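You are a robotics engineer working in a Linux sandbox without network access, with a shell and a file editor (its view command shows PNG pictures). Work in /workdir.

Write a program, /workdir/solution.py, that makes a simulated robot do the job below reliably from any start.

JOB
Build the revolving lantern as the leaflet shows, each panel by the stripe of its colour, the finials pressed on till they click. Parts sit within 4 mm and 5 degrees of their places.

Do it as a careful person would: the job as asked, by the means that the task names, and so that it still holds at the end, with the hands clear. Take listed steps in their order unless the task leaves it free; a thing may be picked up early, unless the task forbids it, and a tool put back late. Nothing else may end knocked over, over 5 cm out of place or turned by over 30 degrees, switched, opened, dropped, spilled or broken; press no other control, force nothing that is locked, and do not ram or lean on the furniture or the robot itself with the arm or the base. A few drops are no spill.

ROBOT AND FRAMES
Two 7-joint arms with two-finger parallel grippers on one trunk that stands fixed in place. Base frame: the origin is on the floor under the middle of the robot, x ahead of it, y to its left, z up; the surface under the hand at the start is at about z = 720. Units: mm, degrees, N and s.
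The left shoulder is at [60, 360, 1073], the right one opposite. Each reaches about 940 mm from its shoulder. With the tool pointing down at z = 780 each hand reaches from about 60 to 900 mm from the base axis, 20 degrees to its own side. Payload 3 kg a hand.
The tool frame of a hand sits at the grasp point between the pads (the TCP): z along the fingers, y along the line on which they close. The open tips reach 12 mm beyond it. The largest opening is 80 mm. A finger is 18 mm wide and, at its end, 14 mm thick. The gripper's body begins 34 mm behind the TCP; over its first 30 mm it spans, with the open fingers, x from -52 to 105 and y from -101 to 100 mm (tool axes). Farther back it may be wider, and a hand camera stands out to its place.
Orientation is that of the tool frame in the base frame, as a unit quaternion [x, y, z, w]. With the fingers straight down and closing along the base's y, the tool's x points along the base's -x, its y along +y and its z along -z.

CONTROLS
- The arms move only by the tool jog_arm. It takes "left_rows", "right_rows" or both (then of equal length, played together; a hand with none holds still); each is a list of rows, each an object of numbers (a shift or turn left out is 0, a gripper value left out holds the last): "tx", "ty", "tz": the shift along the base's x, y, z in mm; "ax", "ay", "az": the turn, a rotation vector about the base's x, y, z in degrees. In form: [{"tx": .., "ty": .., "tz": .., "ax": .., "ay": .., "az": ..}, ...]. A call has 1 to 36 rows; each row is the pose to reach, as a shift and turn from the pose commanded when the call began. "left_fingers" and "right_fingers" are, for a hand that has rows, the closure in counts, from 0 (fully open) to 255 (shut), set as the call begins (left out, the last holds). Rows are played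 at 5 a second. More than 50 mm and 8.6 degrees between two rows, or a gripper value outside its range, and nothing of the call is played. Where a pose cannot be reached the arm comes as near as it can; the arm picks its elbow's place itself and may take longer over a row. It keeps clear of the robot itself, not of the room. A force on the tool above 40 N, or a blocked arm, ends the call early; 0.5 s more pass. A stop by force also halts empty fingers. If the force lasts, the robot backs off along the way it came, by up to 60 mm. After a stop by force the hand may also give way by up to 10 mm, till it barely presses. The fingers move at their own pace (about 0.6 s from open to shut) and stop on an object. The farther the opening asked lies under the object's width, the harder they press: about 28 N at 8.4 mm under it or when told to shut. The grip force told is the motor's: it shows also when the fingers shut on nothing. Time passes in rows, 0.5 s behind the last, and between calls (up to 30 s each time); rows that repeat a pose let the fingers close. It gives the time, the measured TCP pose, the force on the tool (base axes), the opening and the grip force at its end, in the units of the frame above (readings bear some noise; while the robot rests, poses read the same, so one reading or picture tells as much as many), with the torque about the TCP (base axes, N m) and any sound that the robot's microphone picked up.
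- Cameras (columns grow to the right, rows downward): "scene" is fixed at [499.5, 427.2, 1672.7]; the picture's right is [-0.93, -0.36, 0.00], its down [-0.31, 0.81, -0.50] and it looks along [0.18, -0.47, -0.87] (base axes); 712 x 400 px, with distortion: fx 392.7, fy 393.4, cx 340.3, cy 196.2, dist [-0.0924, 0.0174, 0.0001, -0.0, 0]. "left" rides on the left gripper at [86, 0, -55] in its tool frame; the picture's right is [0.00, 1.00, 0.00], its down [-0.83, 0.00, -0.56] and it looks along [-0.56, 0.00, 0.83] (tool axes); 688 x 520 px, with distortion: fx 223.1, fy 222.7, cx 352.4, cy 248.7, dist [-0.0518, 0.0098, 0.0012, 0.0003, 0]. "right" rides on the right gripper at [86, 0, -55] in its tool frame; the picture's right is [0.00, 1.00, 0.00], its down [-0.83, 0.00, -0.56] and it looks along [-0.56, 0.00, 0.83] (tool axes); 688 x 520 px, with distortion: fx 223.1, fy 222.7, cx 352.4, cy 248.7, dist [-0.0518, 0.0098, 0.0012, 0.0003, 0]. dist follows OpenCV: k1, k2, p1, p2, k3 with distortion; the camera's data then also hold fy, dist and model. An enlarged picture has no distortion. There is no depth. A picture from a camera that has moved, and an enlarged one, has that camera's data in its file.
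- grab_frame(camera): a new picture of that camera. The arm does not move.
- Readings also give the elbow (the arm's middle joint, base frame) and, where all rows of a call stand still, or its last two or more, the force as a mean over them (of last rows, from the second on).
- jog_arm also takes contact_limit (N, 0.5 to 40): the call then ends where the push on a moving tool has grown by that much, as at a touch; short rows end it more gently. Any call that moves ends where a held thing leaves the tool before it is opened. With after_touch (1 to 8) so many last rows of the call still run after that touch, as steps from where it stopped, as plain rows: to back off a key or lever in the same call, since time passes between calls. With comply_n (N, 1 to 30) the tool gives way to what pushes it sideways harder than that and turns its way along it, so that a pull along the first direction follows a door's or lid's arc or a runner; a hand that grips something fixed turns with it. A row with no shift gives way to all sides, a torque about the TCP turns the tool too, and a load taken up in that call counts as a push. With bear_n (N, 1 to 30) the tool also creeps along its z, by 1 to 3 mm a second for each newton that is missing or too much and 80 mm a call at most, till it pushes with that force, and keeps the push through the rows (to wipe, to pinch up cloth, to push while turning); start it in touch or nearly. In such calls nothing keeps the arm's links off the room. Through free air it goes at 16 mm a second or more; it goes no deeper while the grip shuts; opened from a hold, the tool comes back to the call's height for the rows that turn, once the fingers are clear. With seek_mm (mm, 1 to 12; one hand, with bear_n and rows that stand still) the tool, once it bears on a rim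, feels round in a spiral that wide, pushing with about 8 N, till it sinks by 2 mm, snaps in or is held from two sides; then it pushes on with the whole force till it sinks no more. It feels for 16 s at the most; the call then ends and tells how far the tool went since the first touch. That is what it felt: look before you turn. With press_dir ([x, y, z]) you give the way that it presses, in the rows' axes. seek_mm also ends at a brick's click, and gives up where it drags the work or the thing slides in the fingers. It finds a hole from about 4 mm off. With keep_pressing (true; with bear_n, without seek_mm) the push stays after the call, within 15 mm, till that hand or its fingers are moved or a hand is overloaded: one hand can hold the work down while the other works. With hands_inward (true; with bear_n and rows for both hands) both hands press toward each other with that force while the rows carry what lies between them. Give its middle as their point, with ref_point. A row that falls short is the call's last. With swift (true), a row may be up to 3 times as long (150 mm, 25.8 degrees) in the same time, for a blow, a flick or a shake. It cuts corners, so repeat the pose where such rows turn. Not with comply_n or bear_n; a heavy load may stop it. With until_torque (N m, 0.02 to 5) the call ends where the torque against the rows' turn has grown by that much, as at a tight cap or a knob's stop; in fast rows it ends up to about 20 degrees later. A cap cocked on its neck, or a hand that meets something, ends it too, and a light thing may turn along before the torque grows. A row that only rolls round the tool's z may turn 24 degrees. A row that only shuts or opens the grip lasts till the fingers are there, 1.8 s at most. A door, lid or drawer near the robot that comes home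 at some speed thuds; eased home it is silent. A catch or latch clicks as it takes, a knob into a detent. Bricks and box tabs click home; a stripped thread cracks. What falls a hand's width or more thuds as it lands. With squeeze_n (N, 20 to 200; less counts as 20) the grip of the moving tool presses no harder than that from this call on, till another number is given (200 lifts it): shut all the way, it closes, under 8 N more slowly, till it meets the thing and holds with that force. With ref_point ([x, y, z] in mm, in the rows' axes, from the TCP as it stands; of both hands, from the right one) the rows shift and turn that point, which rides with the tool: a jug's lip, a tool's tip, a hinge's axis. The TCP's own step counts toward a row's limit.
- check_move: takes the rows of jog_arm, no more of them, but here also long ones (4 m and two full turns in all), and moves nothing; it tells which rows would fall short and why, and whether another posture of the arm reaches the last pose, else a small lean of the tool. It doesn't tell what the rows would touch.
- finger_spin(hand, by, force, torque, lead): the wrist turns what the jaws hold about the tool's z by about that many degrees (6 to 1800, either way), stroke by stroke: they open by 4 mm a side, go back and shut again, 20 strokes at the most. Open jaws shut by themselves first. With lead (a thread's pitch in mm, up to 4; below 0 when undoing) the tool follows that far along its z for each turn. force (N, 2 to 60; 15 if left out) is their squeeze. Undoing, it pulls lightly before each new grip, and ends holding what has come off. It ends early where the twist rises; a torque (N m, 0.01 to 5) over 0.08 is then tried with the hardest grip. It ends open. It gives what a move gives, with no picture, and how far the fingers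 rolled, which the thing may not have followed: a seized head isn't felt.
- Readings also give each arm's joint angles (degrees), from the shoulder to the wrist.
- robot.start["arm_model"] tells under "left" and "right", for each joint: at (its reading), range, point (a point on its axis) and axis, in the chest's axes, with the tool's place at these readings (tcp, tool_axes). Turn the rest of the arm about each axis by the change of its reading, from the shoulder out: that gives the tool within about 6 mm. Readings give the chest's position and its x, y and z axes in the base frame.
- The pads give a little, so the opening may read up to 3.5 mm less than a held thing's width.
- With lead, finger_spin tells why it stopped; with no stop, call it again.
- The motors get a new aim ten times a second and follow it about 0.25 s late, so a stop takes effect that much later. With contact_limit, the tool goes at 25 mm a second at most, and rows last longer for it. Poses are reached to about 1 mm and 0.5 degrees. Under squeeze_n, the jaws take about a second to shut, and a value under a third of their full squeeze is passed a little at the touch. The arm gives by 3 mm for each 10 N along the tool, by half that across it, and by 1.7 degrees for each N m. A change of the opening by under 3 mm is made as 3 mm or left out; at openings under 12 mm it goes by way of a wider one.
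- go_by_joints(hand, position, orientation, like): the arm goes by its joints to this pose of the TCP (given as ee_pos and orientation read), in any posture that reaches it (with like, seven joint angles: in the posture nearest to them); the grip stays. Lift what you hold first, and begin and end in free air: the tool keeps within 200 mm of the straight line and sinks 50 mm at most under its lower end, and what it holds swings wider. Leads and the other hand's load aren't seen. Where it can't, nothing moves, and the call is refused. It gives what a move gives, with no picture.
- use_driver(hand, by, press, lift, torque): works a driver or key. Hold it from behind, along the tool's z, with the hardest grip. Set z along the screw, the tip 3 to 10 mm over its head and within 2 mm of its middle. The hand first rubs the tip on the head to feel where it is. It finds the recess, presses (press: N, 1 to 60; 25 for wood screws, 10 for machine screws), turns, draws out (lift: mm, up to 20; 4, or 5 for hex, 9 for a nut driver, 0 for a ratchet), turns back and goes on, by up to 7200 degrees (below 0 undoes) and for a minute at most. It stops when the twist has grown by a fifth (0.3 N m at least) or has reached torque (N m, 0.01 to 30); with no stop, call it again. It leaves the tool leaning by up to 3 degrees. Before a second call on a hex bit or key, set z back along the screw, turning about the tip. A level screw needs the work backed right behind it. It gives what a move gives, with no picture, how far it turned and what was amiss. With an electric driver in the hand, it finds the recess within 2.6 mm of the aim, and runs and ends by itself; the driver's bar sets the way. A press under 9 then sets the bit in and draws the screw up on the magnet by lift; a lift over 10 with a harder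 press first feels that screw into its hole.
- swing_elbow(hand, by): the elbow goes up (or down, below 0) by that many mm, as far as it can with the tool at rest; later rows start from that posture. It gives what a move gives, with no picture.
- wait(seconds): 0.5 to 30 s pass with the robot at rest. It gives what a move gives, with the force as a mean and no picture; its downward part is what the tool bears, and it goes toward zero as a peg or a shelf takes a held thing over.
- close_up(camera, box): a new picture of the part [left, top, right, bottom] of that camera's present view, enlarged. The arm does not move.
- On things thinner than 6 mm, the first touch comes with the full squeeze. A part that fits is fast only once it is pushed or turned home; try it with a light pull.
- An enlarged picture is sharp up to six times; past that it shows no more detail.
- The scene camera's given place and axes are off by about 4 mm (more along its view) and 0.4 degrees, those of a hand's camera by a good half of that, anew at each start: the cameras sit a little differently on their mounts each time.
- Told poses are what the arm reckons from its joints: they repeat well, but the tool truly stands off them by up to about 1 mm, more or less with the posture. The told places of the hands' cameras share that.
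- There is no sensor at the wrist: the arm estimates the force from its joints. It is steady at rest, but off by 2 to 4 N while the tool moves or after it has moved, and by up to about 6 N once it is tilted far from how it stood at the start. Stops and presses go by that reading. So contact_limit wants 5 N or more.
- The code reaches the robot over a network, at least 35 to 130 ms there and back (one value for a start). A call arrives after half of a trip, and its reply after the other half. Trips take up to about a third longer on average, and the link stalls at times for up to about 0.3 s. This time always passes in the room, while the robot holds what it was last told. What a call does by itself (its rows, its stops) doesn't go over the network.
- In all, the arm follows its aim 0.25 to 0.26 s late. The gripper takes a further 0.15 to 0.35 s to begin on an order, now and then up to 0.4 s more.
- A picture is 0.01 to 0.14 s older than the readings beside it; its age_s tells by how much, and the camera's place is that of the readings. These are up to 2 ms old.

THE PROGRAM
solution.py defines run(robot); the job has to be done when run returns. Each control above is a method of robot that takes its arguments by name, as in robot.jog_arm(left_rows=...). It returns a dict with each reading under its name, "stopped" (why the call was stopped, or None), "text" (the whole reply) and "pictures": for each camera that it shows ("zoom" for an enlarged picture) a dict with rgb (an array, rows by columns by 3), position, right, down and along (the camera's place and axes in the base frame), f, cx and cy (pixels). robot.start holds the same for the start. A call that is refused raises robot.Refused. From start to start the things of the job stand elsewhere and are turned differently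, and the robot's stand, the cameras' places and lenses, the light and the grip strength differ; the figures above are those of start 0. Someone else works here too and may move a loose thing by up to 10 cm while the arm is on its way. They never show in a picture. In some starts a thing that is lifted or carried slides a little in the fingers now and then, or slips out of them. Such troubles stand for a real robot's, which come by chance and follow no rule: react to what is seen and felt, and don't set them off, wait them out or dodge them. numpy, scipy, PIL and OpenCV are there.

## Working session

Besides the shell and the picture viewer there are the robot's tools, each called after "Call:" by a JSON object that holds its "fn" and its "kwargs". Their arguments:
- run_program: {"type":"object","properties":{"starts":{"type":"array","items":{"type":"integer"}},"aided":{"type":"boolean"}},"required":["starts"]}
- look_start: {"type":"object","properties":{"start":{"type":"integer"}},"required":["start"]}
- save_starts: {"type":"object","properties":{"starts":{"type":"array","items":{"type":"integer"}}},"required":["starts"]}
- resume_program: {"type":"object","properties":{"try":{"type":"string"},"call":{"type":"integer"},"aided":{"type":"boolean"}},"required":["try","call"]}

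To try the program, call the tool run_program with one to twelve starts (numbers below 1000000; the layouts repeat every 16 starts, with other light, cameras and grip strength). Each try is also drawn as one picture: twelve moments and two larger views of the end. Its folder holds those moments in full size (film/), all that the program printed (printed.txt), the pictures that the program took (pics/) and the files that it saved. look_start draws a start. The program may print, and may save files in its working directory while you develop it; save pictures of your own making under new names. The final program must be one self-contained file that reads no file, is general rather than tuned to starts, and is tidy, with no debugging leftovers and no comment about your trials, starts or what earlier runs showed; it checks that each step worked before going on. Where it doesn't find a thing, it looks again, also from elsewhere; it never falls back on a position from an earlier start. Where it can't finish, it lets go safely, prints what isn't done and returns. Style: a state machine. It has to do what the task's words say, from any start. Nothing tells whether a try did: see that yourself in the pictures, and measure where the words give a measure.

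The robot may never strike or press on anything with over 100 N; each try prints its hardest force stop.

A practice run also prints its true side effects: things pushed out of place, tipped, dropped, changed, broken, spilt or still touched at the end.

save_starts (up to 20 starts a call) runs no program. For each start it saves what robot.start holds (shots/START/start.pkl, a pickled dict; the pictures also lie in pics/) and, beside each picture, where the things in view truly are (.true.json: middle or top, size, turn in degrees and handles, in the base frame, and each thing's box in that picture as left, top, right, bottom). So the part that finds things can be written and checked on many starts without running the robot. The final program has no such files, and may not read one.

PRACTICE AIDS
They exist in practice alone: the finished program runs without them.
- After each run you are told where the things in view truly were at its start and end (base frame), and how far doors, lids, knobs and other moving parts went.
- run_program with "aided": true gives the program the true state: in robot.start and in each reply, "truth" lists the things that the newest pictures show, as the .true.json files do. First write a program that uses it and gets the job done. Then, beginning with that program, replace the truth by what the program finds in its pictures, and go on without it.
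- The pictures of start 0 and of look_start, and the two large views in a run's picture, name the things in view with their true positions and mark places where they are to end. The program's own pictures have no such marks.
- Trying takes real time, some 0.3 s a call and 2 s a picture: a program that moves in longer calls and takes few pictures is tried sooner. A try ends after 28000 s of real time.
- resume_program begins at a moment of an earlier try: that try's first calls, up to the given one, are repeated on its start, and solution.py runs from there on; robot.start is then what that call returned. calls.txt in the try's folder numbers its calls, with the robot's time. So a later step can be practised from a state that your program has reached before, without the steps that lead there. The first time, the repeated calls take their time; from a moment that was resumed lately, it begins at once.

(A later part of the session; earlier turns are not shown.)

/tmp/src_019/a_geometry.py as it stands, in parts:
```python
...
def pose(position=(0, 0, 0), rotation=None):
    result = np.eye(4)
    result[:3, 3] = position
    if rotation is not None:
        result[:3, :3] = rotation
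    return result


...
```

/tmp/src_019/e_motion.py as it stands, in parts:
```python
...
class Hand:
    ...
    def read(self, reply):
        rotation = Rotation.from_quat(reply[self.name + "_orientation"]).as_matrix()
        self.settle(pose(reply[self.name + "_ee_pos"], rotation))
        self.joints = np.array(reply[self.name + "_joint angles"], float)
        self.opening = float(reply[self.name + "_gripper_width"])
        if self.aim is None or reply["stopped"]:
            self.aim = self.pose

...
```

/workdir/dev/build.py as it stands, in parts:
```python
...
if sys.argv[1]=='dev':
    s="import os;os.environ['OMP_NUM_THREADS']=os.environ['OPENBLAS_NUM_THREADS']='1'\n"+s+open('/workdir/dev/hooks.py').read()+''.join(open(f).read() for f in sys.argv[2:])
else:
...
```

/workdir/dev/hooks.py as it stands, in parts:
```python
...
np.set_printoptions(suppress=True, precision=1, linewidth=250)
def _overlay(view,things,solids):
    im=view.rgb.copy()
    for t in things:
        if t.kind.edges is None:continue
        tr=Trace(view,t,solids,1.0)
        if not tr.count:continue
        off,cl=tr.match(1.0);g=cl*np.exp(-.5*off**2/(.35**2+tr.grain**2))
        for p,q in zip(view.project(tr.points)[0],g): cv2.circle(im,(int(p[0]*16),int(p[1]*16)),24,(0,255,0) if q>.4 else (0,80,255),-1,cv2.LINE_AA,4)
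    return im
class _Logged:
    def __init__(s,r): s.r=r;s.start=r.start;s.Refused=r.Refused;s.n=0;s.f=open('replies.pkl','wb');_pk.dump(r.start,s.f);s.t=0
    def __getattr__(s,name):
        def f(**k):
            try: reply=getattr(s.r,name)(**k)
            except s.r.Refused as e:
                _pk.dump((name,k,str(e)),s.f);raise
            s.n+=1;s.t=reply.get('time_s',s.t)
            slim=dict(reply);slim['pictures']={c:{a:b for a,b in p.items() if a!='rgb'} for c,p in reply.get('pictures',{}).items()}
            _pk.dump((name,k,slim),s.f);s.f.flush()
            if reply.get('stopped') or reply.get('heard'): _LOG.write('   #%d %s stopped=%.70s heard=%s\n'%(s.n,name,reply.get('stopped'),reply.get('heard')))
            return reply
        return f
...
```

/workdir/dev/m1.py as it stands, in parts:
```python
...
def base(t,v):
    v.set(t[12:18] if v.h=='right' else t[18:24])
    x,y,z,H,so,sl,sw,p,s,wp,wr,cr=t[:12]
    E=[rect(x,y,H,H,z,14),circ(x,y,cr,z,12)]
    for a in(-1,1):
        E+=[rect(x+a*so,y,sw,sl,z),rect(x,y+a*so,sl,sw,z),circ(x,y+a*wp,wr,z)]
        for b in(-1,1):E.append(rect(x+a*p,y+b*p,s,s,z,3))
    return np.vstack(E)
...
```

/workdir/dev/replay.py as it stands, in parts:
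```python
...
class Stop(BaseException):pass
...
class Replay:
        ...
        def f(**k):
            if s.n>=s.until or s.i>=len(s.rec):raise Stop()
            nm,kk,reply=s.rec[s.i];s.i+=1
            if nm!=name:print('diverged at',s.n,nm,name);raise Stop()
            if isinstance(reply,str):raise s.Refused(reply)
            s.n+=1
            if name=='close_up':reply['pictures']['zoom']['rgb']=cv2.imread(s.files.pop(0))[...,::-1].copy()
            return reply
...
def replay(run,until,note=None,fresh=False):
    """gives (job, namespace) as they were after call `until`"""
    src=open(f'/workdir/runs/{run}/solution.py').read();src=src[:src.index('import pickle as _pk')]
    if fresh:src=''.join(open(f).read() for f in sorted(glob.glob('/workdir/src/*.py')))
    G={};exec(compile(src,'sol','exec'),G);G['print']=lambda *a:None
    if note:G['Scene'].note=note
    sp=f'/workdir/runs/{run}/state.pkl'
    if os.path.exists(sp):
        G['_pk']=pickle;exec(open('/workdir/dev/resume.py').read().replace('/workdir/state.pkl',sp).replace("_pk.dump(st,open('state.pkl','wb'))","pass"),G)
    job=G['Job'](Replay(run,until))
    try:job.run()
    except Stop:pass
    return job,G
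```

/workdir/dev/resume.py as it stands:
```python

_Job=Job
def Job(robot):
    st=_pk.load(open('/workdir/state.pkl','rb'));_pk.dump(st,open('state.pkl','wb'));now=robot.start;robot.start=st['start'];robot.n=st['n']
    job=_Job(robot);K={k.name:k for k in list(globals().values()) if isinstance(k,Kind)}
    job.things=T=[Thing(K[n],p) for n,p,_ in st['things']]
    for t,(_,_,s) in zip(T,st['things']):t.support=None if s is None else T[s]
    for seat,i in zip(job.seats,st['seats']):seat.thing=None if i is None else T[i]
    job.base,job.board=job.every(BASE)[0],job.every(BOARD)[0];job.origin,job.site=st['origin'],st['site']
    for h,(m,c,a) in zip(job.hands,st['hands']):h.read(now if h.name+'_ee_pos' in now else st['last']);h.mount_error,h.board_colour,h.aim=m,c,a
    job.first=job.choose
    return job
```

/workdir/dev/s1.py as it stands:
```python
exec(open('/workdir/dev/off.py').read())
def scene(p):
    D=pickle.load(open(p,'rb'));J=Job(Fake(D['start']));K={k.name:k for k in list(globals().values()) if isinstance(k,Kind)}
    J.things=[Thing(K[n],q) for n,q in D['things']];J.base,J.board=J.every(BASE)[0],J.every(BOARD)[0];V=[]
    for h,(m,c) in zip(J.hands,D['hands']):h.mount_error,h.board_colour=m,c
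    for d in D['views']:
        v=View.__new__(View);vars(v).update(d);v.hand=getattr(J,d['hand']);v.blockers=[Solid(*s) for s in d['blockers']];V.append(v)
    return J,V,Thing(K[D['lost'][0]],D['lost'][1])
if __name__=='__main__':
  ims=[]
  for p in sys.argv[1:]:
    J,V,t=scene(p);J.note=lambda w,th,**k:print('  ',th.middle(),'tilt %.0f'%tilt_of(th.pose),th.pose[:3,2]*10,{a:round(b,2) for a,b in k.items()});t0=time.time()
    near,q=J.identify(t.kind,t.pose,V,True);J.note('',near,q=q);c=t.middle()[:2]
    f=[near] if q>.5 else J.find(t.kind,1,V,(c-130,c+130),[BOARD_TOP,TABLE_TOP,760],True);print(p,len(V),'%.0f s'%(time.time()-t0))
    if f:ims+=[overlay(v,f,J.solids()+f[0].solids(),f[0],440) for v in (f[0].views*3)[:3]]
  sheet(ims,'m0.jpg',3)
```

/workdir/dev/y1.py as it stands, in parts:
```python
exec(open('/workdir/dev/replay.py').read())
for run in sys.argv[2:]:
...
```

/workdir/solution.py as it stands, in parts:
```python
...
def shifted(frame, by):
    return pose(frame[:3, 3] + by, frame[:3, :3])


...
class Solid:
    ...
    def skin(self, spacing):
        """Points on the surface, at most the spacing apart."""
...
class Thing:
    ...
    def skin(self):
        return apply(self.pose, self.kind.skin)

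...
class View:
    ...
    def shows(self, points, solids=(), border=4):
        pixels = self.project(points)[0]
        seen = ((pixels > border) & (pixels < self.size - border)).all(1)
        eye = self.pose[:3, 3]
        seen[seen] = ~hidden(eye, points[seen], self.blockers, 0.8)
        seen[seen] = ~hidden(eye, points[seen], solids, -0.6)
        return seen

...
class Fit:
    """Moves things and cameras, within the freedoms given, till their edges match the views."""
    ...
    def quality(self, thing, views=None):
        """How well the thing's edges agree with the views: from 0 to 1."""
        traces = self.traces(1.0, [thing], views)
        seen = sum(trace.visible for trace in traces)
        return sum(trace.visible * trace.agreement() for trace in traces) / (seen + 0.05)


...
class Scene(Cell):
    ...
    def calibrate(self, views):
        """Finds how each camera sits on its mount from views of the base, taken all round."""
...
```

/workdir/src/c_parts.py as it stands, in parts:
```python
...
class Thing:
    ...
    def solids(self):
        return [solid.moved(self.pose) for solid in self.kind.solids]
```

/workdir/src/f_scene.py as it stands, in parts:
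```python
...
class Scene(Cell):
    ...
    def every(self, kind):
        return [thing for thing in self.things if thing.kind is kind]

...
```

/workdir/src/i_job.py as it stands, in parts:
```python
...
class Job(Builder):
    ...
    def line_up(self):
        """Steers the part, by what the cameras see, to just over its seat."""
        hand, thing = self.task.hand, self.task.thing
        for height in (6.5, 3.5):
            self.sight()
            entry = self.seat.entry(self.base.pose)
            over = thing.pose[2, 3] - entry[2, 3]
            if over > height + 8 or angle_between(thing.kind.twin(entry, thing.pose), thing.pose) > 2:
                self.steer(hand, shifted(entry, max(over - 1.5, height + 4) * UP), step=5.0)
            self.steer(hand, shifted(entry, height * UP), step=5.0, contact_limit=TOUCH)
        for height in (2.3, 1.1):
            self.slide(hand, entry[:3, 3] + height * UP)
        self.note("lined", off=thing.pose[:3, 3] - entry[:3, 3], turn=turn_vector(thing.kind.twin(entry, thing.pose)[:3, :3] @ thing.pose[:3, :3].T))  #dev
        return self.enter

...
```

```bash
cd /workdir && cat dev/off.py; cat > /tmp/t.py <<'E'
exec(open('/workdir/dev/replay.py').read())
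run='021_start107'
def note(self,what,thing=None,**k):
    if what in('site','task'):raise Stop()
J,G=replay(run,10**6,note)
for h in J.hands:print(h.name,h.mount_error[:3,3],G['turn_vector'](h.mount_error[:3,:3])*10,h.board_colour)
print(J.base.pose[:3,3],J.board.pose[:3,3])
exec(open('/workdir/dev/hooks.py').read().split('class _Logged')[0],G)
P=J.every(G['POST'])
V=[]
for p in P:
    print([ (v.hand.name,v.told[:3,3].round(),round(v.focus)) for v in p.views])
    V+=[v for v in p.views if v not in V]
cv2.imwrite('/tmp/m.png',np.vstack([np.hstack([cv2.resize(G['_overlay'](v,[t for t in J.things if t.kind.name!='leaflet'],J.solids()),(900,680),interpolation=cv2.INTER_AREA) for v in (V*2)[i:i+2]]) for i in(0,2)])[...,::-1])
E
python /tmp/t.py
```

```text
import os;os.environ['OMP_NUM_THREADS']=os.environ['OPENBLAS_NUM_THREADS']='1'
import pickle,json,glob,sys,time
exec(compile(''.join(open(f).read() for f in sorted(glob.glob('/workdir/src/*.py'))),'all','exec'))
np.set_printoptions(suppress=True,precision=1,linewidth=200)
def truth(s):
    T={}
    for f in glob.glob(f'/workdir/shots/{s%16}/pics/*.true.json'):
        for t in json.load(open(f))['things']: T[(t['name'],tuple(t['centre']))]=t
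    return list(T.values())
class Fake:
    class Refused(Exception): pass
    def __init__(s,start): s.start=start
def load(run):
    st,D=pickle.load(open(f'/workdir/runs/{run}/D.pkl','rb'));S=Scene(Fake(st));V=[]
    for d in D:
        for h in S.hands:h.read(d['state'])
        h=S.left if d['hand']=='left' else S.right
        V.append(View(d['pic'],h,h.gripper(h.pose)+S.other(h).solids()))
    return S,V
def overlay(view,things,solids,crop=None,size=None):
    im=view.rgb.copy();k=1;o=np.zeros(2)
    if crop is not None:
        px=view.project(crop.skin())[0];c=(px.min(0)+px.max(0))/2;half=max((px.max(0)-px.min(0)).max()*.65,20);k=size/2/half;o=c-half
        im=cv2.warpAffine(im,np.array([[k,0,-o[0]*k],[0,k,-o[1]*k]]),(size,size),flags=cv2.INTER_CUBIC)
    for t in things:
        if t.kind.edges is None:continue
        tr=Trace(view,t,solids,1.0)
        if not tr.count:continue
        off,cl=tr.match(1.0);g=cl*np.exp(-.5*off**2/(.35**2+tr.grain**2))
        for p,q in zip((view.project(tr.points)[0]-o)*k,g): cv2.circle(im,(int(p[0]*16),int(p[1]*16)),18,(0,255,0) if q>.4 else (0,80,255),-1,cv2.LINE_AA,4)
    return im
def sheet(ims,out,cols):
    h=max(i.shape[0] for i in ims);w=max(i.shape[1] for i in ims);W=np.zeros((h*((len(ims)+cols-1)//cols),w*cols,3),np.uint8)
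    for k,i in enumerate(ims): W[k//cols*h:k//cols*h+i.shape[0],k%cols*w:k%cols*w+i.shape[1]]=i
    cv2.imwrite(out,W[...,::-1])
left [ 1.  -1.1  1.7] [-0.1 -0.2  2.7] [231.6 211.  166.9]
right [ 2.3 -3.  -1.7] [-1.5 -2.8 -0.8] [214.7 198.  163.2]
[760.3 -84.1 731.7] [719.  -79.4 719.7]
[('left', array([ 465.,  213., 1073.]), 398), ('left', array([ 740.,  168., 1180.]), 455)]
[('left', array([ 465.,  213., 1073.]), 398), ('left', array([ 740.,  168., 1180.]), 455)]
[('left', array([ 465.,  213., 1073.]), 398), ('left', array([ 740.,  168., 1180.]), 455), ('left', array([766.,  76., 998.]), 379), ('right', array([ 764., -258.,  998.]), 320)]
[('left', array([ 465.,  213., 1073.]), 398), ('left', array([ 740.,  168., 1180.]), 455), ('right', array([ 764., -258.,  998.]), 320)]
```

View /tmp/m.png

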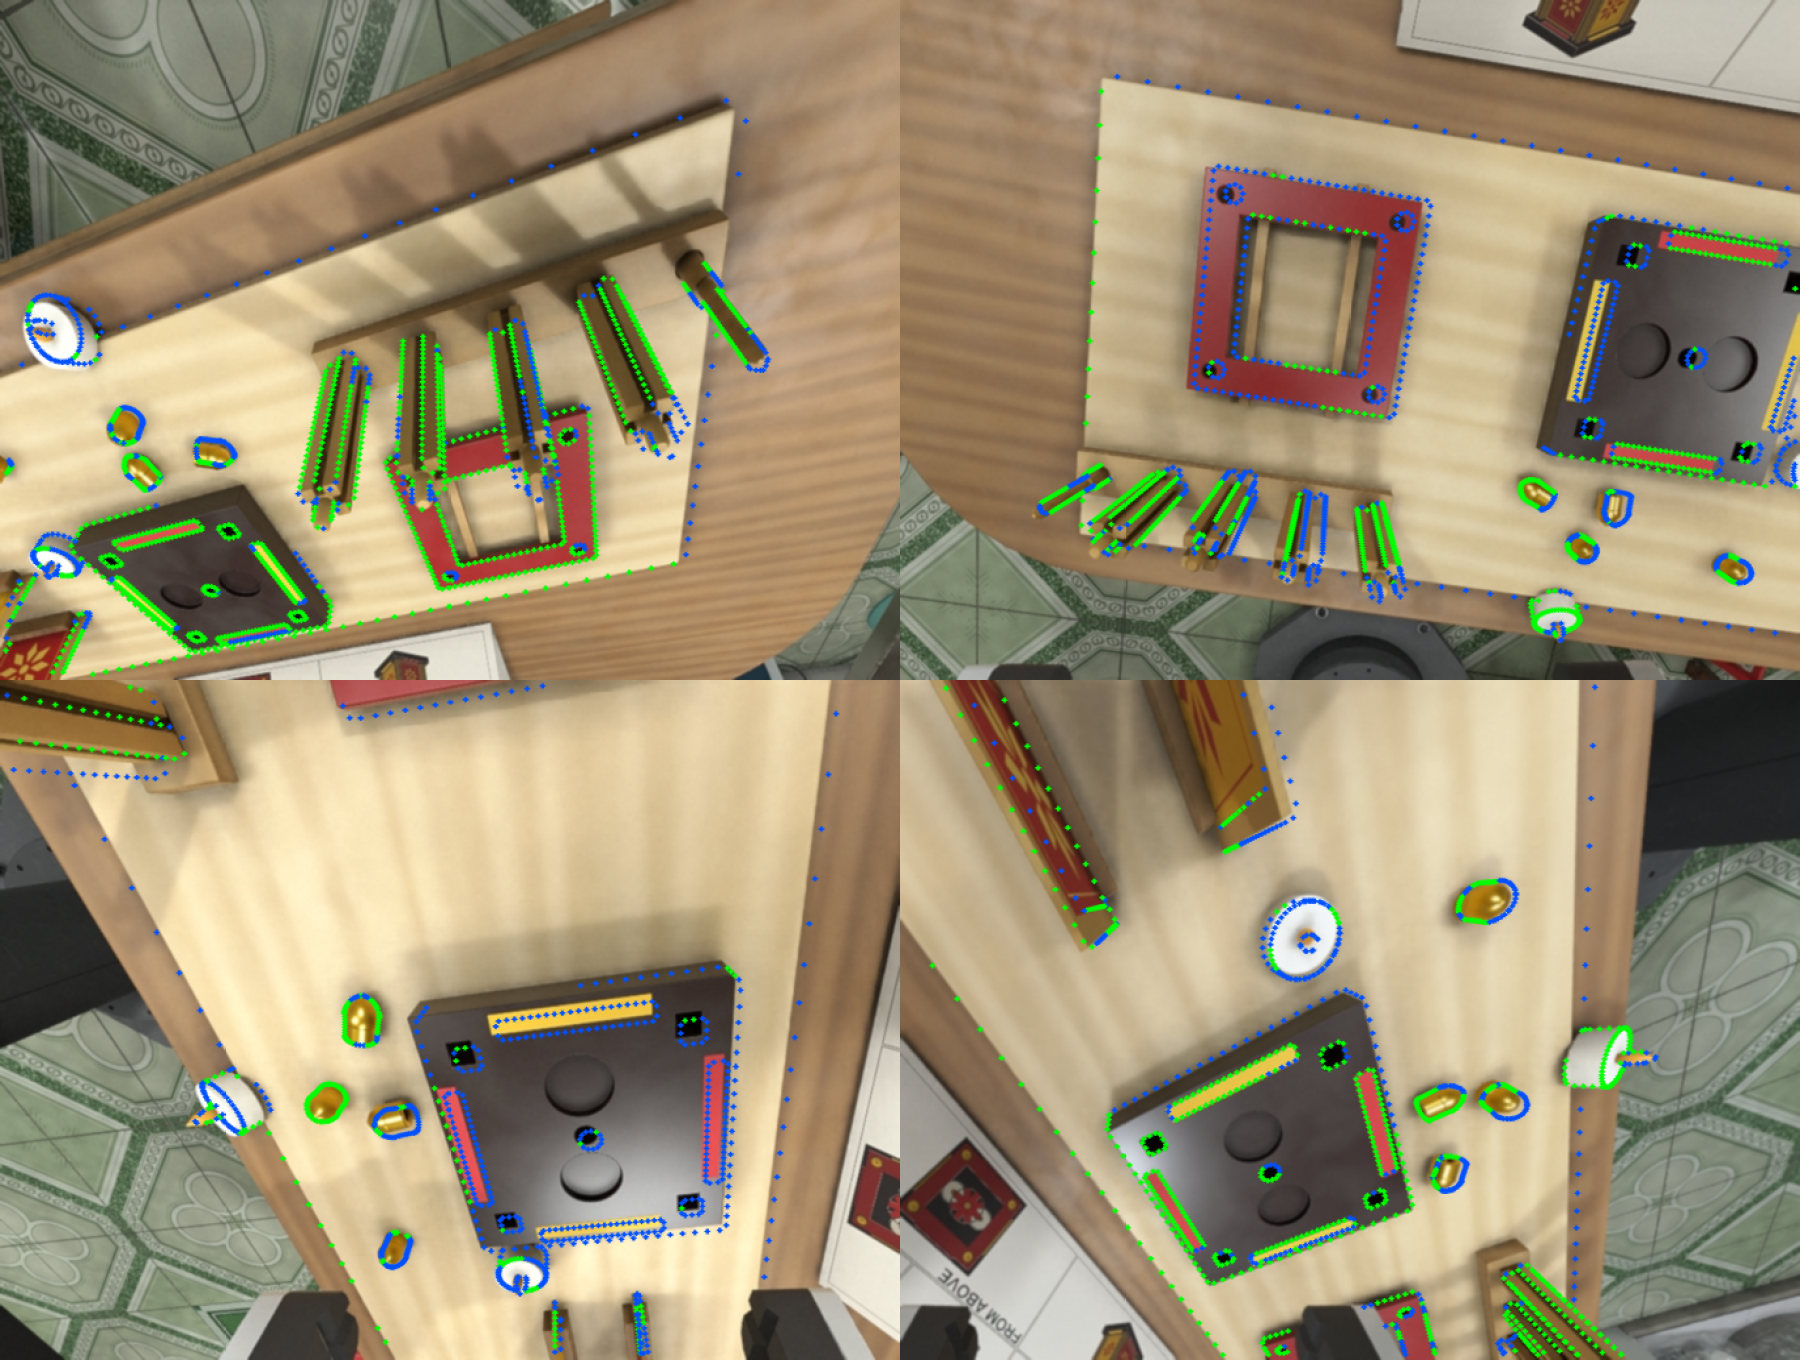

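```bash
cd /workdir && cat src/d_vision.py
```

```text
# ----------------------------------------------------------------------------------------------
# Vision: things are sought by their colours, then measured by fitting their edges.
# ----------------------------------------------------------------------------------------------
BOARD_COLOUR = np.array([200.0, 180.0, 140.0])
TRACE = np.arange(-24, 25)     # the samples across an edge
GRID_STEP = 2.5


def camera_pose(picture):
    axes = np.array([picture["right"], picture["down"], picture["along"]], float).T
    left, _, right = np.linalg.svd(axes)
    return pose(picture["position"], left @ right)


def ramp(values, low, high):
    return np.clip((values - low) / (high - low), 0, 1)


def colour_share(rgb, colour, board):
    """How far pixels have a colour, judged against the board's colour in the same camera."""
    logs = np.log((rgb + np.float32(4)) / (board + 4).astype(np.float32))
    light, red, yellow = logs[..., 0], logs[..., 0] - logs[..., 1], logs[..., 1] - logs[..., 2]
    if colour == DARK:
        return ramp(light, -0.5, -1.0)
    if colour == WHITE:
        return ramp(red + yellow, -0.07, -0.17) * ramp(light, -0.9, -0.5)
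    if colour == RED:
        return ramp(red, 0.28, 0.48)
    if colour == YELLOW:
        return ramp(yellow, 0.45, 0.75) * ramp(red, 0.6, 0.4) * ramp(light, -1.7, -1.2)
    if colour == GOLD:
        return ramp(yellow, 0.35, 0.65)
    if colour == WOOD:
        return ramp(yellow, 0.13, 0.25) * ramp(yellow + 0.5 * light, 0.65, 0.4) * ramp(red, 0.6, 0.4)
    if colour == PALE:
        return ramp(np.abs(red), 0.09, 0.05) * ramp(np.abs(yellow), 0.16, 0.1)
    return np.ones_like(light)


class View:
    """A picture, the camera's pose for it, and the parts of the robot that may hide things."""

    def __init__(self, picture, hand, blockers):
        self.hand, self.blockers = hand, blockers
        self.told = camera_pose(picture)
        self.pose = self.told @ hand.mount_error
        self.focus, self.centre = picture["f"], np.array([picture["cx"], picture["cy"]])
        self.rgb = cv2.GaussianBlur(np.asarray(picture["rgb"], np.uint8), (0, 0), 0.7)
        self.size = np.array(self.rgb.shape[1::-1])

    def project(self, points):
        """The pixels at which points show, and their depths."""
        local = (np.asarray(points) - self.pose[:3, 3]) @ self.pose[:3, :3]
        depth = np.maximum(local[..., 2], 1e-3)
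        return self.centre + self.focus * local[..., :2] / depth[..., None], depth

    def shows(self, points, solids=(), border=4):
        pixels = self.project(points)[0]
        seen = ((pixels > border) & (pixels < self.size - border)).all(1)
        eye = self.pose[:3, 3]
        seen[seen] = ~hidden(eye, points[seen], self.blockers, 0.8)
        seen[seen] = ~hidden(eye, points[seen], solids, -0.6)
        return seen

    def sample(self, pixels):
        pixels = np.clip(pixels, -1e4, 1e4).astype(np.float32)
        return cv2.remap(self.rgb, pixels, None, cv2.INTER_LINEAR,
                         borderMode=cv2.BORDER_REPLICATE).astype(np.float32)

    def open_pixels(self, solids):
        """A mask of the pixels that neither the robot nor these solids cover."""
        mask = np.ones(self.rgb.shape[:2], np.uint8)
        for solid in self.blockers + solids:
            pixels, depth = self.project(solid.outline(1.0))
            pixels = pixels[depth > 5]
            if len(pixels) > 2:
                cv2.fillConvexPoly(mask, cv2.convexHull(np.clip(pixels, -9e3, 9e3).astype(np.int32)), 0)
        return mask


class Trace:
    """What a view shows across the visible edgelets of a thing, out to a reach in mm."""

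    def __init__(self, view, thing, solids, reach):
        self.view, self.thing = view, thing
        rows, eye = thing.kind.edges, view.pose[:3, 3]
        to_eye = apply(inverse(thing.pose), eye) - rows[:, :3]
        rows = rows[((rows[:, 6:9] * to_eye).sum(1) > 0) != ((rows[:, 9:12] * to_eye).sum(1) > 0)]
        points = apply(thing.pose, rows[:, :3])
        seen = view.shows(points, solids)
        self.count, self.visible = int(seen.sum()), seen.mean() if len(seen) else 0.0
        if not self.count:
            return
        rows, self.points = rows[seen], points[seen]
        tangents, outward = rows[:, 3:6] @ thing.pose[:3, :3].T, rows[:, 12:15] @ thing.pose[:3, :3].T
        across = np.cross(tangents, self.points - eye)
        across *= np.where((across * outward).sum(1) < 0, -1, 1)[:, None]
        self.across = across / (np.linalg.norm(across, axis=1, keepdims=True) + 1e-9)
        pixels = view.project(self.points)[0]
        normals = self.across @ view.pose[:3, :2]
        normals /= np.linalg.norm(normals, axis=1, keepdims=True) + 1e-9
        moved = view.project(self.points + self.across)[0] - pixels
        self.grain = 1 / np.maximum((moved * normals).sum(1), 1e-3)       # mm to a pixel
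        self.step = np.maximum(max(reach / 20, 0.13), 0.5 * self.grain)
        line = pixels[:, None] + normals[:, None] * np.outer(self.step / self.grain, TRACE)[..., None]
        along = normals[:, None, ::-1] * (1, -1)
        rgb = sum(view.sample(line + shift * along) for shift in (-3, -1, 1, 3)) / 4
        shade = np.sqrt(rgb / 255)
        self.strength = np.linalg.norm(shade[:, 6:-2] - shade[:, 2:-6], axis=2)
        inside = np.ones_like(self.strength)
        for colour in set(rows[:, 15].astype(int)) - {ANY}:
            which = rows[:, 15] == colour
            inside[which] = colour_share(rgb[which, :-8], colour, view.hand.board_colour)
        self.evidence = self.strength ** 2 / (self.strength ** 2 + 0.035 ** 2) * (0.3 + 0.7 * inside)

    def match(self, reach):
        """For each edgelet, how far out the likeliest edge lies, and how clear it is."""
        before, middle, after = self.strength[:, :-2], self.strength[:, 1:-1], self.strength[:, 2:]
        places = np.outer(self.step, TRACE[5:-5])
        nearness = np.exp(-2 * (places / np.maximum(reach, 3 * self.grain)[:, None]) ** 2)
        peaks = self.evidence[:, 1:-1] * ((middle >= before) & (middle > after))
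        best = np.arange(self.count), (peaks * np.sqrt(middle) * nearness).argmax(1)
        bend = np.minimum(before[best] - 2 * middle[best] + after[best], -1e-6)
        between_samples = np.clip(0.5 * (before[best] - after[best]) / bend, -0.5, 0.5)
        return places[best] + between_samples * self.step, peaks[best]

    def agreement(self):
        """The share of the edgelets that lie on an edge in the picture."""
        offsets, clearness = self.match(1.0)
        return float(np.mean(clearness * np.exp(-0.5 * offsets ** 2 / (0.35 ** 2 + self.grain ** 2))))


class Freedom:
    """A shift and a turn that a fit may find, with the spread that is expected of each."""

    def __init__(self, spread):
        self.spread, self.value = np.maximum(np.array(spread, float), 1e-3), np.zeros(6)

    def motion(self):
        return pose(self.value[:3], turn(self.value[3:]))


class Fit:
    """Moves things and cameras, within the freedoms given, till their edges match the views."""

    def __init__(self, views, things, solids):
        self.views, self.things, self.solids, self.freedoms = views, things, solids, []
        for view in views:
            view.pose = view.told @ view.hand.mount_error
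        self.starts = {item: item.pose for item in views + things}
        self.links = {item: [] for item in self.starts}

    def free(self, items, spread, frame=None):
        """Lets the items move as one in the axes of the frame, or each in its own."""
        freedom = Freedom(spread)
        self.freedoms.append(freedom)
        for item in items:
            self.links[item].append((freedom, item.pose if frame is None else frame))
        return freedom

    def free_views(self, views, shift, spin):
        """Lets each place of a camera be off by itself."""
        while views:
            same = [view for view in views if distance(view.told, views[0].told) < 0.5]
            self.free(same, [shift] * 3 + [spin] * 3)
            views = [view for view in views if view not in same]

    def update(self):
        for item, links in self.links.items():
            item.pose = self.starts[item]
            for freedom, frame in links:
                item.pose = frame @ freedom.motion() @ inverse(frame) @ item.pose

    def values(self):
        return np.concatenate([freedom.value for freedom in self.freedoms])

    def adopt(self, values):
        for freedom, value in zip(self.freedoms, values.reshape(-1, 6).copy()):
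            freedom.value = value
        self.update()

    def traces(self, reach, things=None, views=None):
        solids = self.solids + [solid for thing in self.things for solid in thing.solids()]
        traces = [Trace(view, thing, solids, reach)
                  for view in views or self.views for thing in things or self.things]
        return [trace for trace in traces if trace.count > 3]

    def rates(self, trace, freedoms):
        """How far each edgelet moves outward for a unit of each of the freedoms' values."""
        rates = np.zeros((trace.count, len(freedoms), 6))
        for item, sign in ((trace.thing, 1), (trace.view, -1)):
            for freedom, frame in self.links[item]:
                if freedom in freedoms:
                    moments = np.radians(np.cross(trace.points - frame[:3, 3], trace.across))
                    rates[:, freedoms.index(freedom)] += sign * np.hstack(
                        [trace.across @ frame[:3, :3], moments @ frame[:3, :3]])
        return rates.reshape(trace.count, -1)

    def search(self, freedom, reach, things=None, views=None):
        """Tries many values of one freedom, ever nearer to the best, and keeps that one."""
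        traces = self.traces(reach, things, views)
        if not traces:
            return
        rates = np.vstack([self.rates(trace, [freedom]) / trace.step[:, None] for trace in traces])
        evidence = np.vstack([trace.evidence for trace in traces]).astype(np.float32)
        skip = 1 + len(rates) // 300
        rates, evidence = rates[::skip].astype(np.float32), np.pad(evidence[::skip], ((0, 0), (9, 9)))
        stiffness = rates.T @ rates / len(rates) / 9 ** 2 + np.diag(1 / freedom.spread ** 2)
        random, rows = np.random.default_rng(0), np.arange(len(rates))[:, None]
        shape, best = np.linalg.cholesky(np.linalg.inv(stiffness)).T, np.zeros((1, 6))
        for scale, blur, keep in ((1, 2.5, 24), (0.4, 1.8, 12), (0.2, 1.2, 6), (0.1, 0.8, 1)):
            trials = best[random.integers(len(best), size=500)]
            trials = np.vstack([best, trials + scale * random.normal(size=(500, 6)) @ shape])
            places = rates @ trials.T.astype(np.float32) + evidence.shape[1] / 2
            smooth = cv2.GaussianBlur(evidence, (15, 1), blur)
            scores = smooth[rows, np.clip(places, 0, smooth.shape[1] - 1).astype(int)].mean(0)
            scores -= 0.004 * (((trials + freedom.value) / freedom.spread) ** 2).sum(1)
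            best = trials[np.argsort(-scores)[:keep]]
        freedom.value = freedom.value + best[0]
        self.update()

    def refine(self, reaches=(2.5, 1.5, 1.0), things=None):
        """Draws the edgelets onto the nearest edges, by robust least squares."""
        spreads = np.concatenate([freedom.spread for freedom in self.freedoms])
        for reach in reaches:
            traces = self.traces(reach, things)
            if not traces:
                return
            rates = np.vstack([self.rates(trace, self.freedoms) for trace in traces])
            offsets, weights = np.hstack([trace.match(reach) for trace in traces])
            grain = np.concatenate([trace.grain for trace in traces])
            weights *= np.concatenate([np.full(trace.count, min(1, 50 / trace.count))
                                       for trace in traces]) / (0.15 ** 2 + (0.5 * grain) ** 2)
            values = self.values()
            change = np.zeros_like(values)
            for share in (1.0, 0.6, 0.4, 0.3):
                misses = (offsets - rates @ change) / np.maximum(share * reach, 1.2 * grain)
                weighted = rates.T * weights / (1 + misses ** 2) ** 2
                change = np.linalg.solve(weighted @ rates + np.diag(spreads ** -2),
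                                         weighted @ offsets - values / spreads ** 2)
            self.adopt(values + change)

    def start_over(self, freedom, thing, spread):
        """Seeks a clearly better fit of a thing with a wider spread, and gives the quality."""
        random, freedom.spread = np.random.default_rng(0), np.array(spread, float)
        quality, values, gain = self.quality(thing), self.values(), 0.1
        for count in range(30):
            freedom.value = freedom.value * (count % 2) + random.normal(size=6) * spread / (1 + count % 2)
            self.update()
            for reach in (14.0, 6.0):
                self.search(freedom, reach, [thing])
            self.refine()
            if self.quality(thing) > quality + gain:
                quality, values, gain = self.quality(thing), self.values(), 0.0
            self.adopt(values)
        return quality

    def quality(self, thing, views=None):
        """How well the thing's edges agree with the views: from 0 to 1."""
        traces = self.traces(1.0, [thing], views)
        seen = sum(trace.visible for trace in traces)
        return sum(trace.visible * trace.agreement() for trace in traces) / (seen + 0.05)


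class ColourMap:
    """How far the views agree that a colour shows at the points of level grids over a region."""

    def __init__(self, views, covered, low, high):
        self.views, self.low = views, np.array(low, float)
        self.shape = tuple(np.ceil((np.array(high) - low) / GRID_STEP).astype(int))
        self.masks = [view.open_pixels(covered) for view in views]
        self.levels = {}

    def warped(self, view, image, height):
        """An image of the view as it lies on the grid at a height."""
        grid = np.c_[(0, GRID_STEP, 0), (GRID_STEP, 0, 0), np.r_[self.low, height] - view.pose[:3, 3]]
        local = view.pose[:3, :3].T @ grid
        matrix = np.vstack([view.focus * local[:2] + np.outer(view.centre, local[2]), local[2]])
        flat = cv2.warpPerspective(image, matrix, self.shape[::-1],
                                   flags=cv2.INTER_LINEAR | cv2.WARP_INVERSE_MAP)
        depth = local[2, 2] + np.add.outer(local[2, 1] * np.arange(self.shape[0]),
                                           local[2, 0] * np.arange(self.shape[1]))
        return flat * (depth > 20)[..., None]

    def prepare(self, wanted):
        """Works out the grids for pairs of a colour and a height."""
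        sums = {key: 0.0 for key in wanted if key not in self.levels}
        for colour in {colour for colour, _ in sums}:
            for view, mask in zip(self.views, self.masks):
                share = colour_share(view.rgb, colour, view.hand.board_colour)
                image = cv2.blur(np.dstack([share * mask, mask]).astype(np.float32), (3, 3))
                for key in sums:
                    if key[0] == colour:
                        sums[key] = sums[key] + self.warped(view, image, key[1])
        self.levels.update({key: total[..., 0] / (total[..., 1] + 0.3) for key, total in sums.items()})

    def shown(self, rows, frame):
        """The mean share of some spots' colours, with the frame's origin at each grid point."""
        points = apply(frame, rows[:, :3])
        keys = [(int(colour), 4 * round(z / 4)) for colour, z in zip(rows[:, 3], points[:, 2])]
        self.prepare(keys)
        total = np.zeros(self.shape, np.float32)
        for key, offset in zip(keys, (points[:, :2] / GRID_STEP).round().astype(int)):
            here, there = (tuple(slice(max(0, sign * by), max(0, size + min(0, sign * by)))
                                 for by, size in zip(offset, self.shape)) for sign in (-1, 1))
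            total[here] += self.levels[key][there]
        return total / len(rows)

    def candidates(self, kind, rests, heights, count):
        """The likeliest poses of a kind in one of its rests, best first, with their scores."""
        frames = []
        for rest, height in itertools.product(rests, heights):
            period = 360 / kind.turns if tilt_of(rest) < 1 else 360
            stride = np.clip(400 / kind.radius, 3, 45)
            frames += [flat_pose(0, 0, height, yaw) @ rest for yaw in np.arange(0, period, stride)]
        self.prepare([(int(row[3]), 4 * round(apply(frame, row[:3])[2] / 4)) for frame in frames
                      for row in np.vstack([kind.inner, kind.outer])])
        best, which = np.zeros(self.shape, np.float32), np.zeros(self.shape, int)
        for i, frame in enumerate(frames):
            score = self.shown(kind.inner, frame) - 0.8 * self.shown(kind.outer, frame)
            which[score > best] = i
            best = np.maximum(best, score)
        found = []
        while len(found) < count and best.max() > 0.15:
            cell = np.unravel_index(best.argmax(), self.shape)
            place = np.r_[self.low + GRID_STEP * np.array(cell), 0]
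            found.append((shifted(frames[which[cell]], place), float(best[cell])))
            cv2.circle(best, (int(cell[1]), int(cell[0])), round(14 / GRID_STEP), 0, -1)
        return found
```

```bash
cd /workdir && cat > dev/cal0.py <<'E'
# saves the survey views of runs for calibration tests
exec(open('/workdir/dev/replay.py').read())
for run in sys.argv[1:]:
    src=open(f'/workdir/runs/{run}/solution.py').read();src=src[:src.index('import pickle as _pk')]
    G={};exec(compile(src,'sol','exec'),G)
    def cal(self,views):
        sol=lambda s:(s.frame,s.half,s.is_round)
        pickle.dump(dict(start=self.robot.start,things=[(x.kind.name,x.pose) for x in self.things],lost=('base',self.base.pose),
          hands=[(h.mount_error,h.board_colour) for h in self.hands],views=[dict(vars(v),hand=v.hand.name,blockers=list(map(sol,v.blockers))) for v in views]),open(f'/tmp/cal/{run}.pkl','wb'));raise Stop()
    G['Scene'].calibrate=cal
    try:G['Job'](Replay(run,10**6)).run()
    except Stop:pass
E
mkdir -p /tmp/cal; (python dev/cal0.py $(cd runs; ls -d 021* 018*) &  python dev/cal0.py $(cd runs; ls -d 019* 017*); wait); du -sh /tmp/cal; df -h /tmp /workdir | tail -2
cat > dev/cal1.py <<'E'
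exec(open('/workdir/dev/s1.py').read().split("if __name__")[0])
Bs={0:(760,-80),1:(810,-130),2:(760,20),3:(810,-80),4:(760,-180),5:(810,-180),6:(810,-130),7:(760,-80),8:(810,-30),9:(810,-130),10:(760,-180),11:(760,-80),12:(760,-180),13:(810,-80),14:(810,-180),15:(810,-80)}
for p in sys.argv[2:]:
    J,V,t=scene(p);B=np.array(Bs[int(p.split('start')[1][:-4])%16]);e=float(sys.argv[1])
    J.base.pose=shifted(J.base.pose,np.r_[np.random.default_rng(len(p)+int(B.sum())).normal(size=2)*e,0])
    b0=J.base.pose[:2,3]-B;t0=time.time();q=J.calibrate(V)
    U=[v for v in V if v.shows(J.base.skin()[::9]).mean()>.8];f=Fit(U,[J.base],J.solids(J.base))
    print(p[9:-4],b0,J.base.pose[:2,3]-B,'q%.2f'%q,' '.join('%.0f'%(100*f.quality(J.base,[v])) for v in U),'%.1fs'%(time.time()-t0),flush=True)
E
python dev/cal1.py 0 /tmp/cal/*.pkl
```

```text
732M	/tmp/cal
/dev/vda        252G  5.8G   76G   8% /
/dev/vda        252G  5.8G   76G   8% /
017_start16 [-1.1 -2.6] [0.4 0.5] q0.80 70 56 72 79 80 83 52 68 68 71 72 67 74 68 59 0.5s
017_start17 [ 2.8 -4.8] [-0.4 -0.2] q0.81 67 62 71 76 64 76 70 71 65 55 74 75 76 78 75 0.5s
017_start19 [1.7 4. ] [-0.9 -0.2] q0.81 72 51 63 72 72 79 73 75 73 75 76 79 74 73 0.5s
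017_start20 [0.9 2.9] [-0.1 -0.4] q0.72 63 73 67 71 45 64 55 67 73 59 68 59 0.4s
017_start21 [ 3.9 -1.8] [ 0.1 -1.7] q0.74 70 74 73 75 70 62 60 69 65 69 72 72 0.5s
017_start24 [-3.1 -0.5] [-0.9 -1.7] q0.67 67 72 69 69 66 41 30 40 44 74 80 80 80 0.4s
018_start16 [-1.  -2.5] [0.4 0.1] q0.81 74 68 79 77 70 77 70 74 70 69 66 75 77 77 0.5s
018_start17 [ 2.9 -4.8] [-0.3 -0.2] q0.81 64 61 67 62 75 66 64 51 63 76 70 76 79 80 0.5s
018_start19 [1.7 3.6] [-0.8 -0.1] q0.81 74 62 70 74 79 81 73 73 72 75 76 80 77 72 0.5s
018_start20 [1. 3.] [-0.  -0.3] q0.72 62 73 68 71 46 63 55 66 73 63 70 56 0.4s
018_start21 [ 3.8 -1.9] [ 0.1 -1.7] q0.75 71 74 74 75 70 62 59 65 69 70 71 71 0.4s
018_start24 [-3.  -0.5] [-0.4 -1.4] q0.73 68 71 68 73 62 47 34 43 57 79 80 76 77 0.5s
019_start32 [ 1.4 -3.9] [-0.  -1.3] q0.78 68 45 66 69 74 75 73 76 75 73 75 77 73 62 0.6s
019_start33 [0.4 1. ] [ 0.6 -0.1] q0.71 56 28 70 73 58 63 61 57 66 69 67 64 65 62 0.4s
019_start34 [0.6 1.6] [-0.1  0.3] q0.76 61 49 60 70 67 71 47 60 39 66 78 70 76 74 69 0.6s
019_start35 [-0.4 -5.5] [0.6 0.4] q0.78 65 61 69 68 72 74 73 78 73 77 76 79 72 75 0.5s
019_start36 [-1.5  0.5] [-1.4  0.1] q0.69 65 61 59 66 43 56 63 64 68 62 65 61 0.5s
019_start37 [-1.   6.2] [-1.6  2.1] q0.74 67 72 61 74 57 61 52 38 66 59 66 64 0.4s
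019_start38 [4.  6.8] [-0.8  0.6] q0.79 58 30 69 71 72 72 71 62 74 77 66 73 55 0.5s
019_start39 [-3.   5.8] [1.2 0.1] q0.70 56 34 59 68 69 69 59 48 61 55 64 60 61 62 57 40 0.5s
019_start40 [-0.1  1.6] [-0.9 -0.5] q0.71 41 22 65 69 60 66 57 52 59 49 61 60 61 67 63 55 0.5s
019_start41 [5.  0.1] [0.5 0.6] q0.69 59 50 63 64 67 67 59 61 66 65 62 65 70 67 0.4s
019_start42 [-3.1 -1.3] [-1.   0.5] q0.72 63 63 62 66 54 65 66 68 71 68 73 65 0.5s
019_start43 [2.3 5.5] [1.8 0.6] q0.74 39 25 58 64 55 58 51 65 41 59 75 70 75 75 60 0.5s
021_start100 [-1.1  0.4] [-0.4  0.4] q0.73 70 77 61 73 59 61 55 67 74 67 71 58 0.5s
021_start101 [3.7 8.4] [-0.6  1.7] q0.67 56 71 71 73 59 55 47 59 64 57 63 61 0.4s
021_start102 [ 0.6 -0.1] [-1.5 -0.8] q0.68 32 12 28 50 64 69 58 50 58 61 58 62 58 0.5s
021_start103 [-3.2 -1.5] [-1.2 -0.6] q0.75 50 22 55 62 60 61 69 59 66 78 70 78 73 72 0.6s
021_start104 [-5.2  3.7] [-1.4  0.4] q0.73 53 30 63 69 63 69 62 60 62 41 55 71 66 73 65 54 0.5s
021_start105 [-6.  -0.8] [-0.7 -0.2] q0.68 59 49 63 70 65 68 49 59 59 61 63 65 65 57 0.5s
021_start106 [3.3 2.1] [0.8 0.2] q0.79 59 70 71 74 63 71 71 64 74 76 78 61 0.4s
021_start107 [ 4.7 -9.6] [ 0.3 -4.1] q0.55 50 46 20 36 40 53 59 22 42 48 9 10 42 36 0.5s
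021_start108 [1.1 0.7] [ 0.8 -0.2] q0.71 60 71 71 74 55 55 49 63 61 64 67 58 0.4s
021_start109 [ 0.5 -1.7] [-0.2 -1.1] q0.77 69 67 74 79 73 75 64 63 68 66 72 73 70 70 0.5s
021_start110 [-3.1  2.8] [ 0.9 -0.3] q0.77 67 78 75 77 66 66 65 73 77 68 70 72 0.5s
021_start111 [ 3.7 -3.1] [ 1.2 -0.1] q0.78 67 49 76 75 70 72 70 69 65 69 71 74 73 72 0.5s
```

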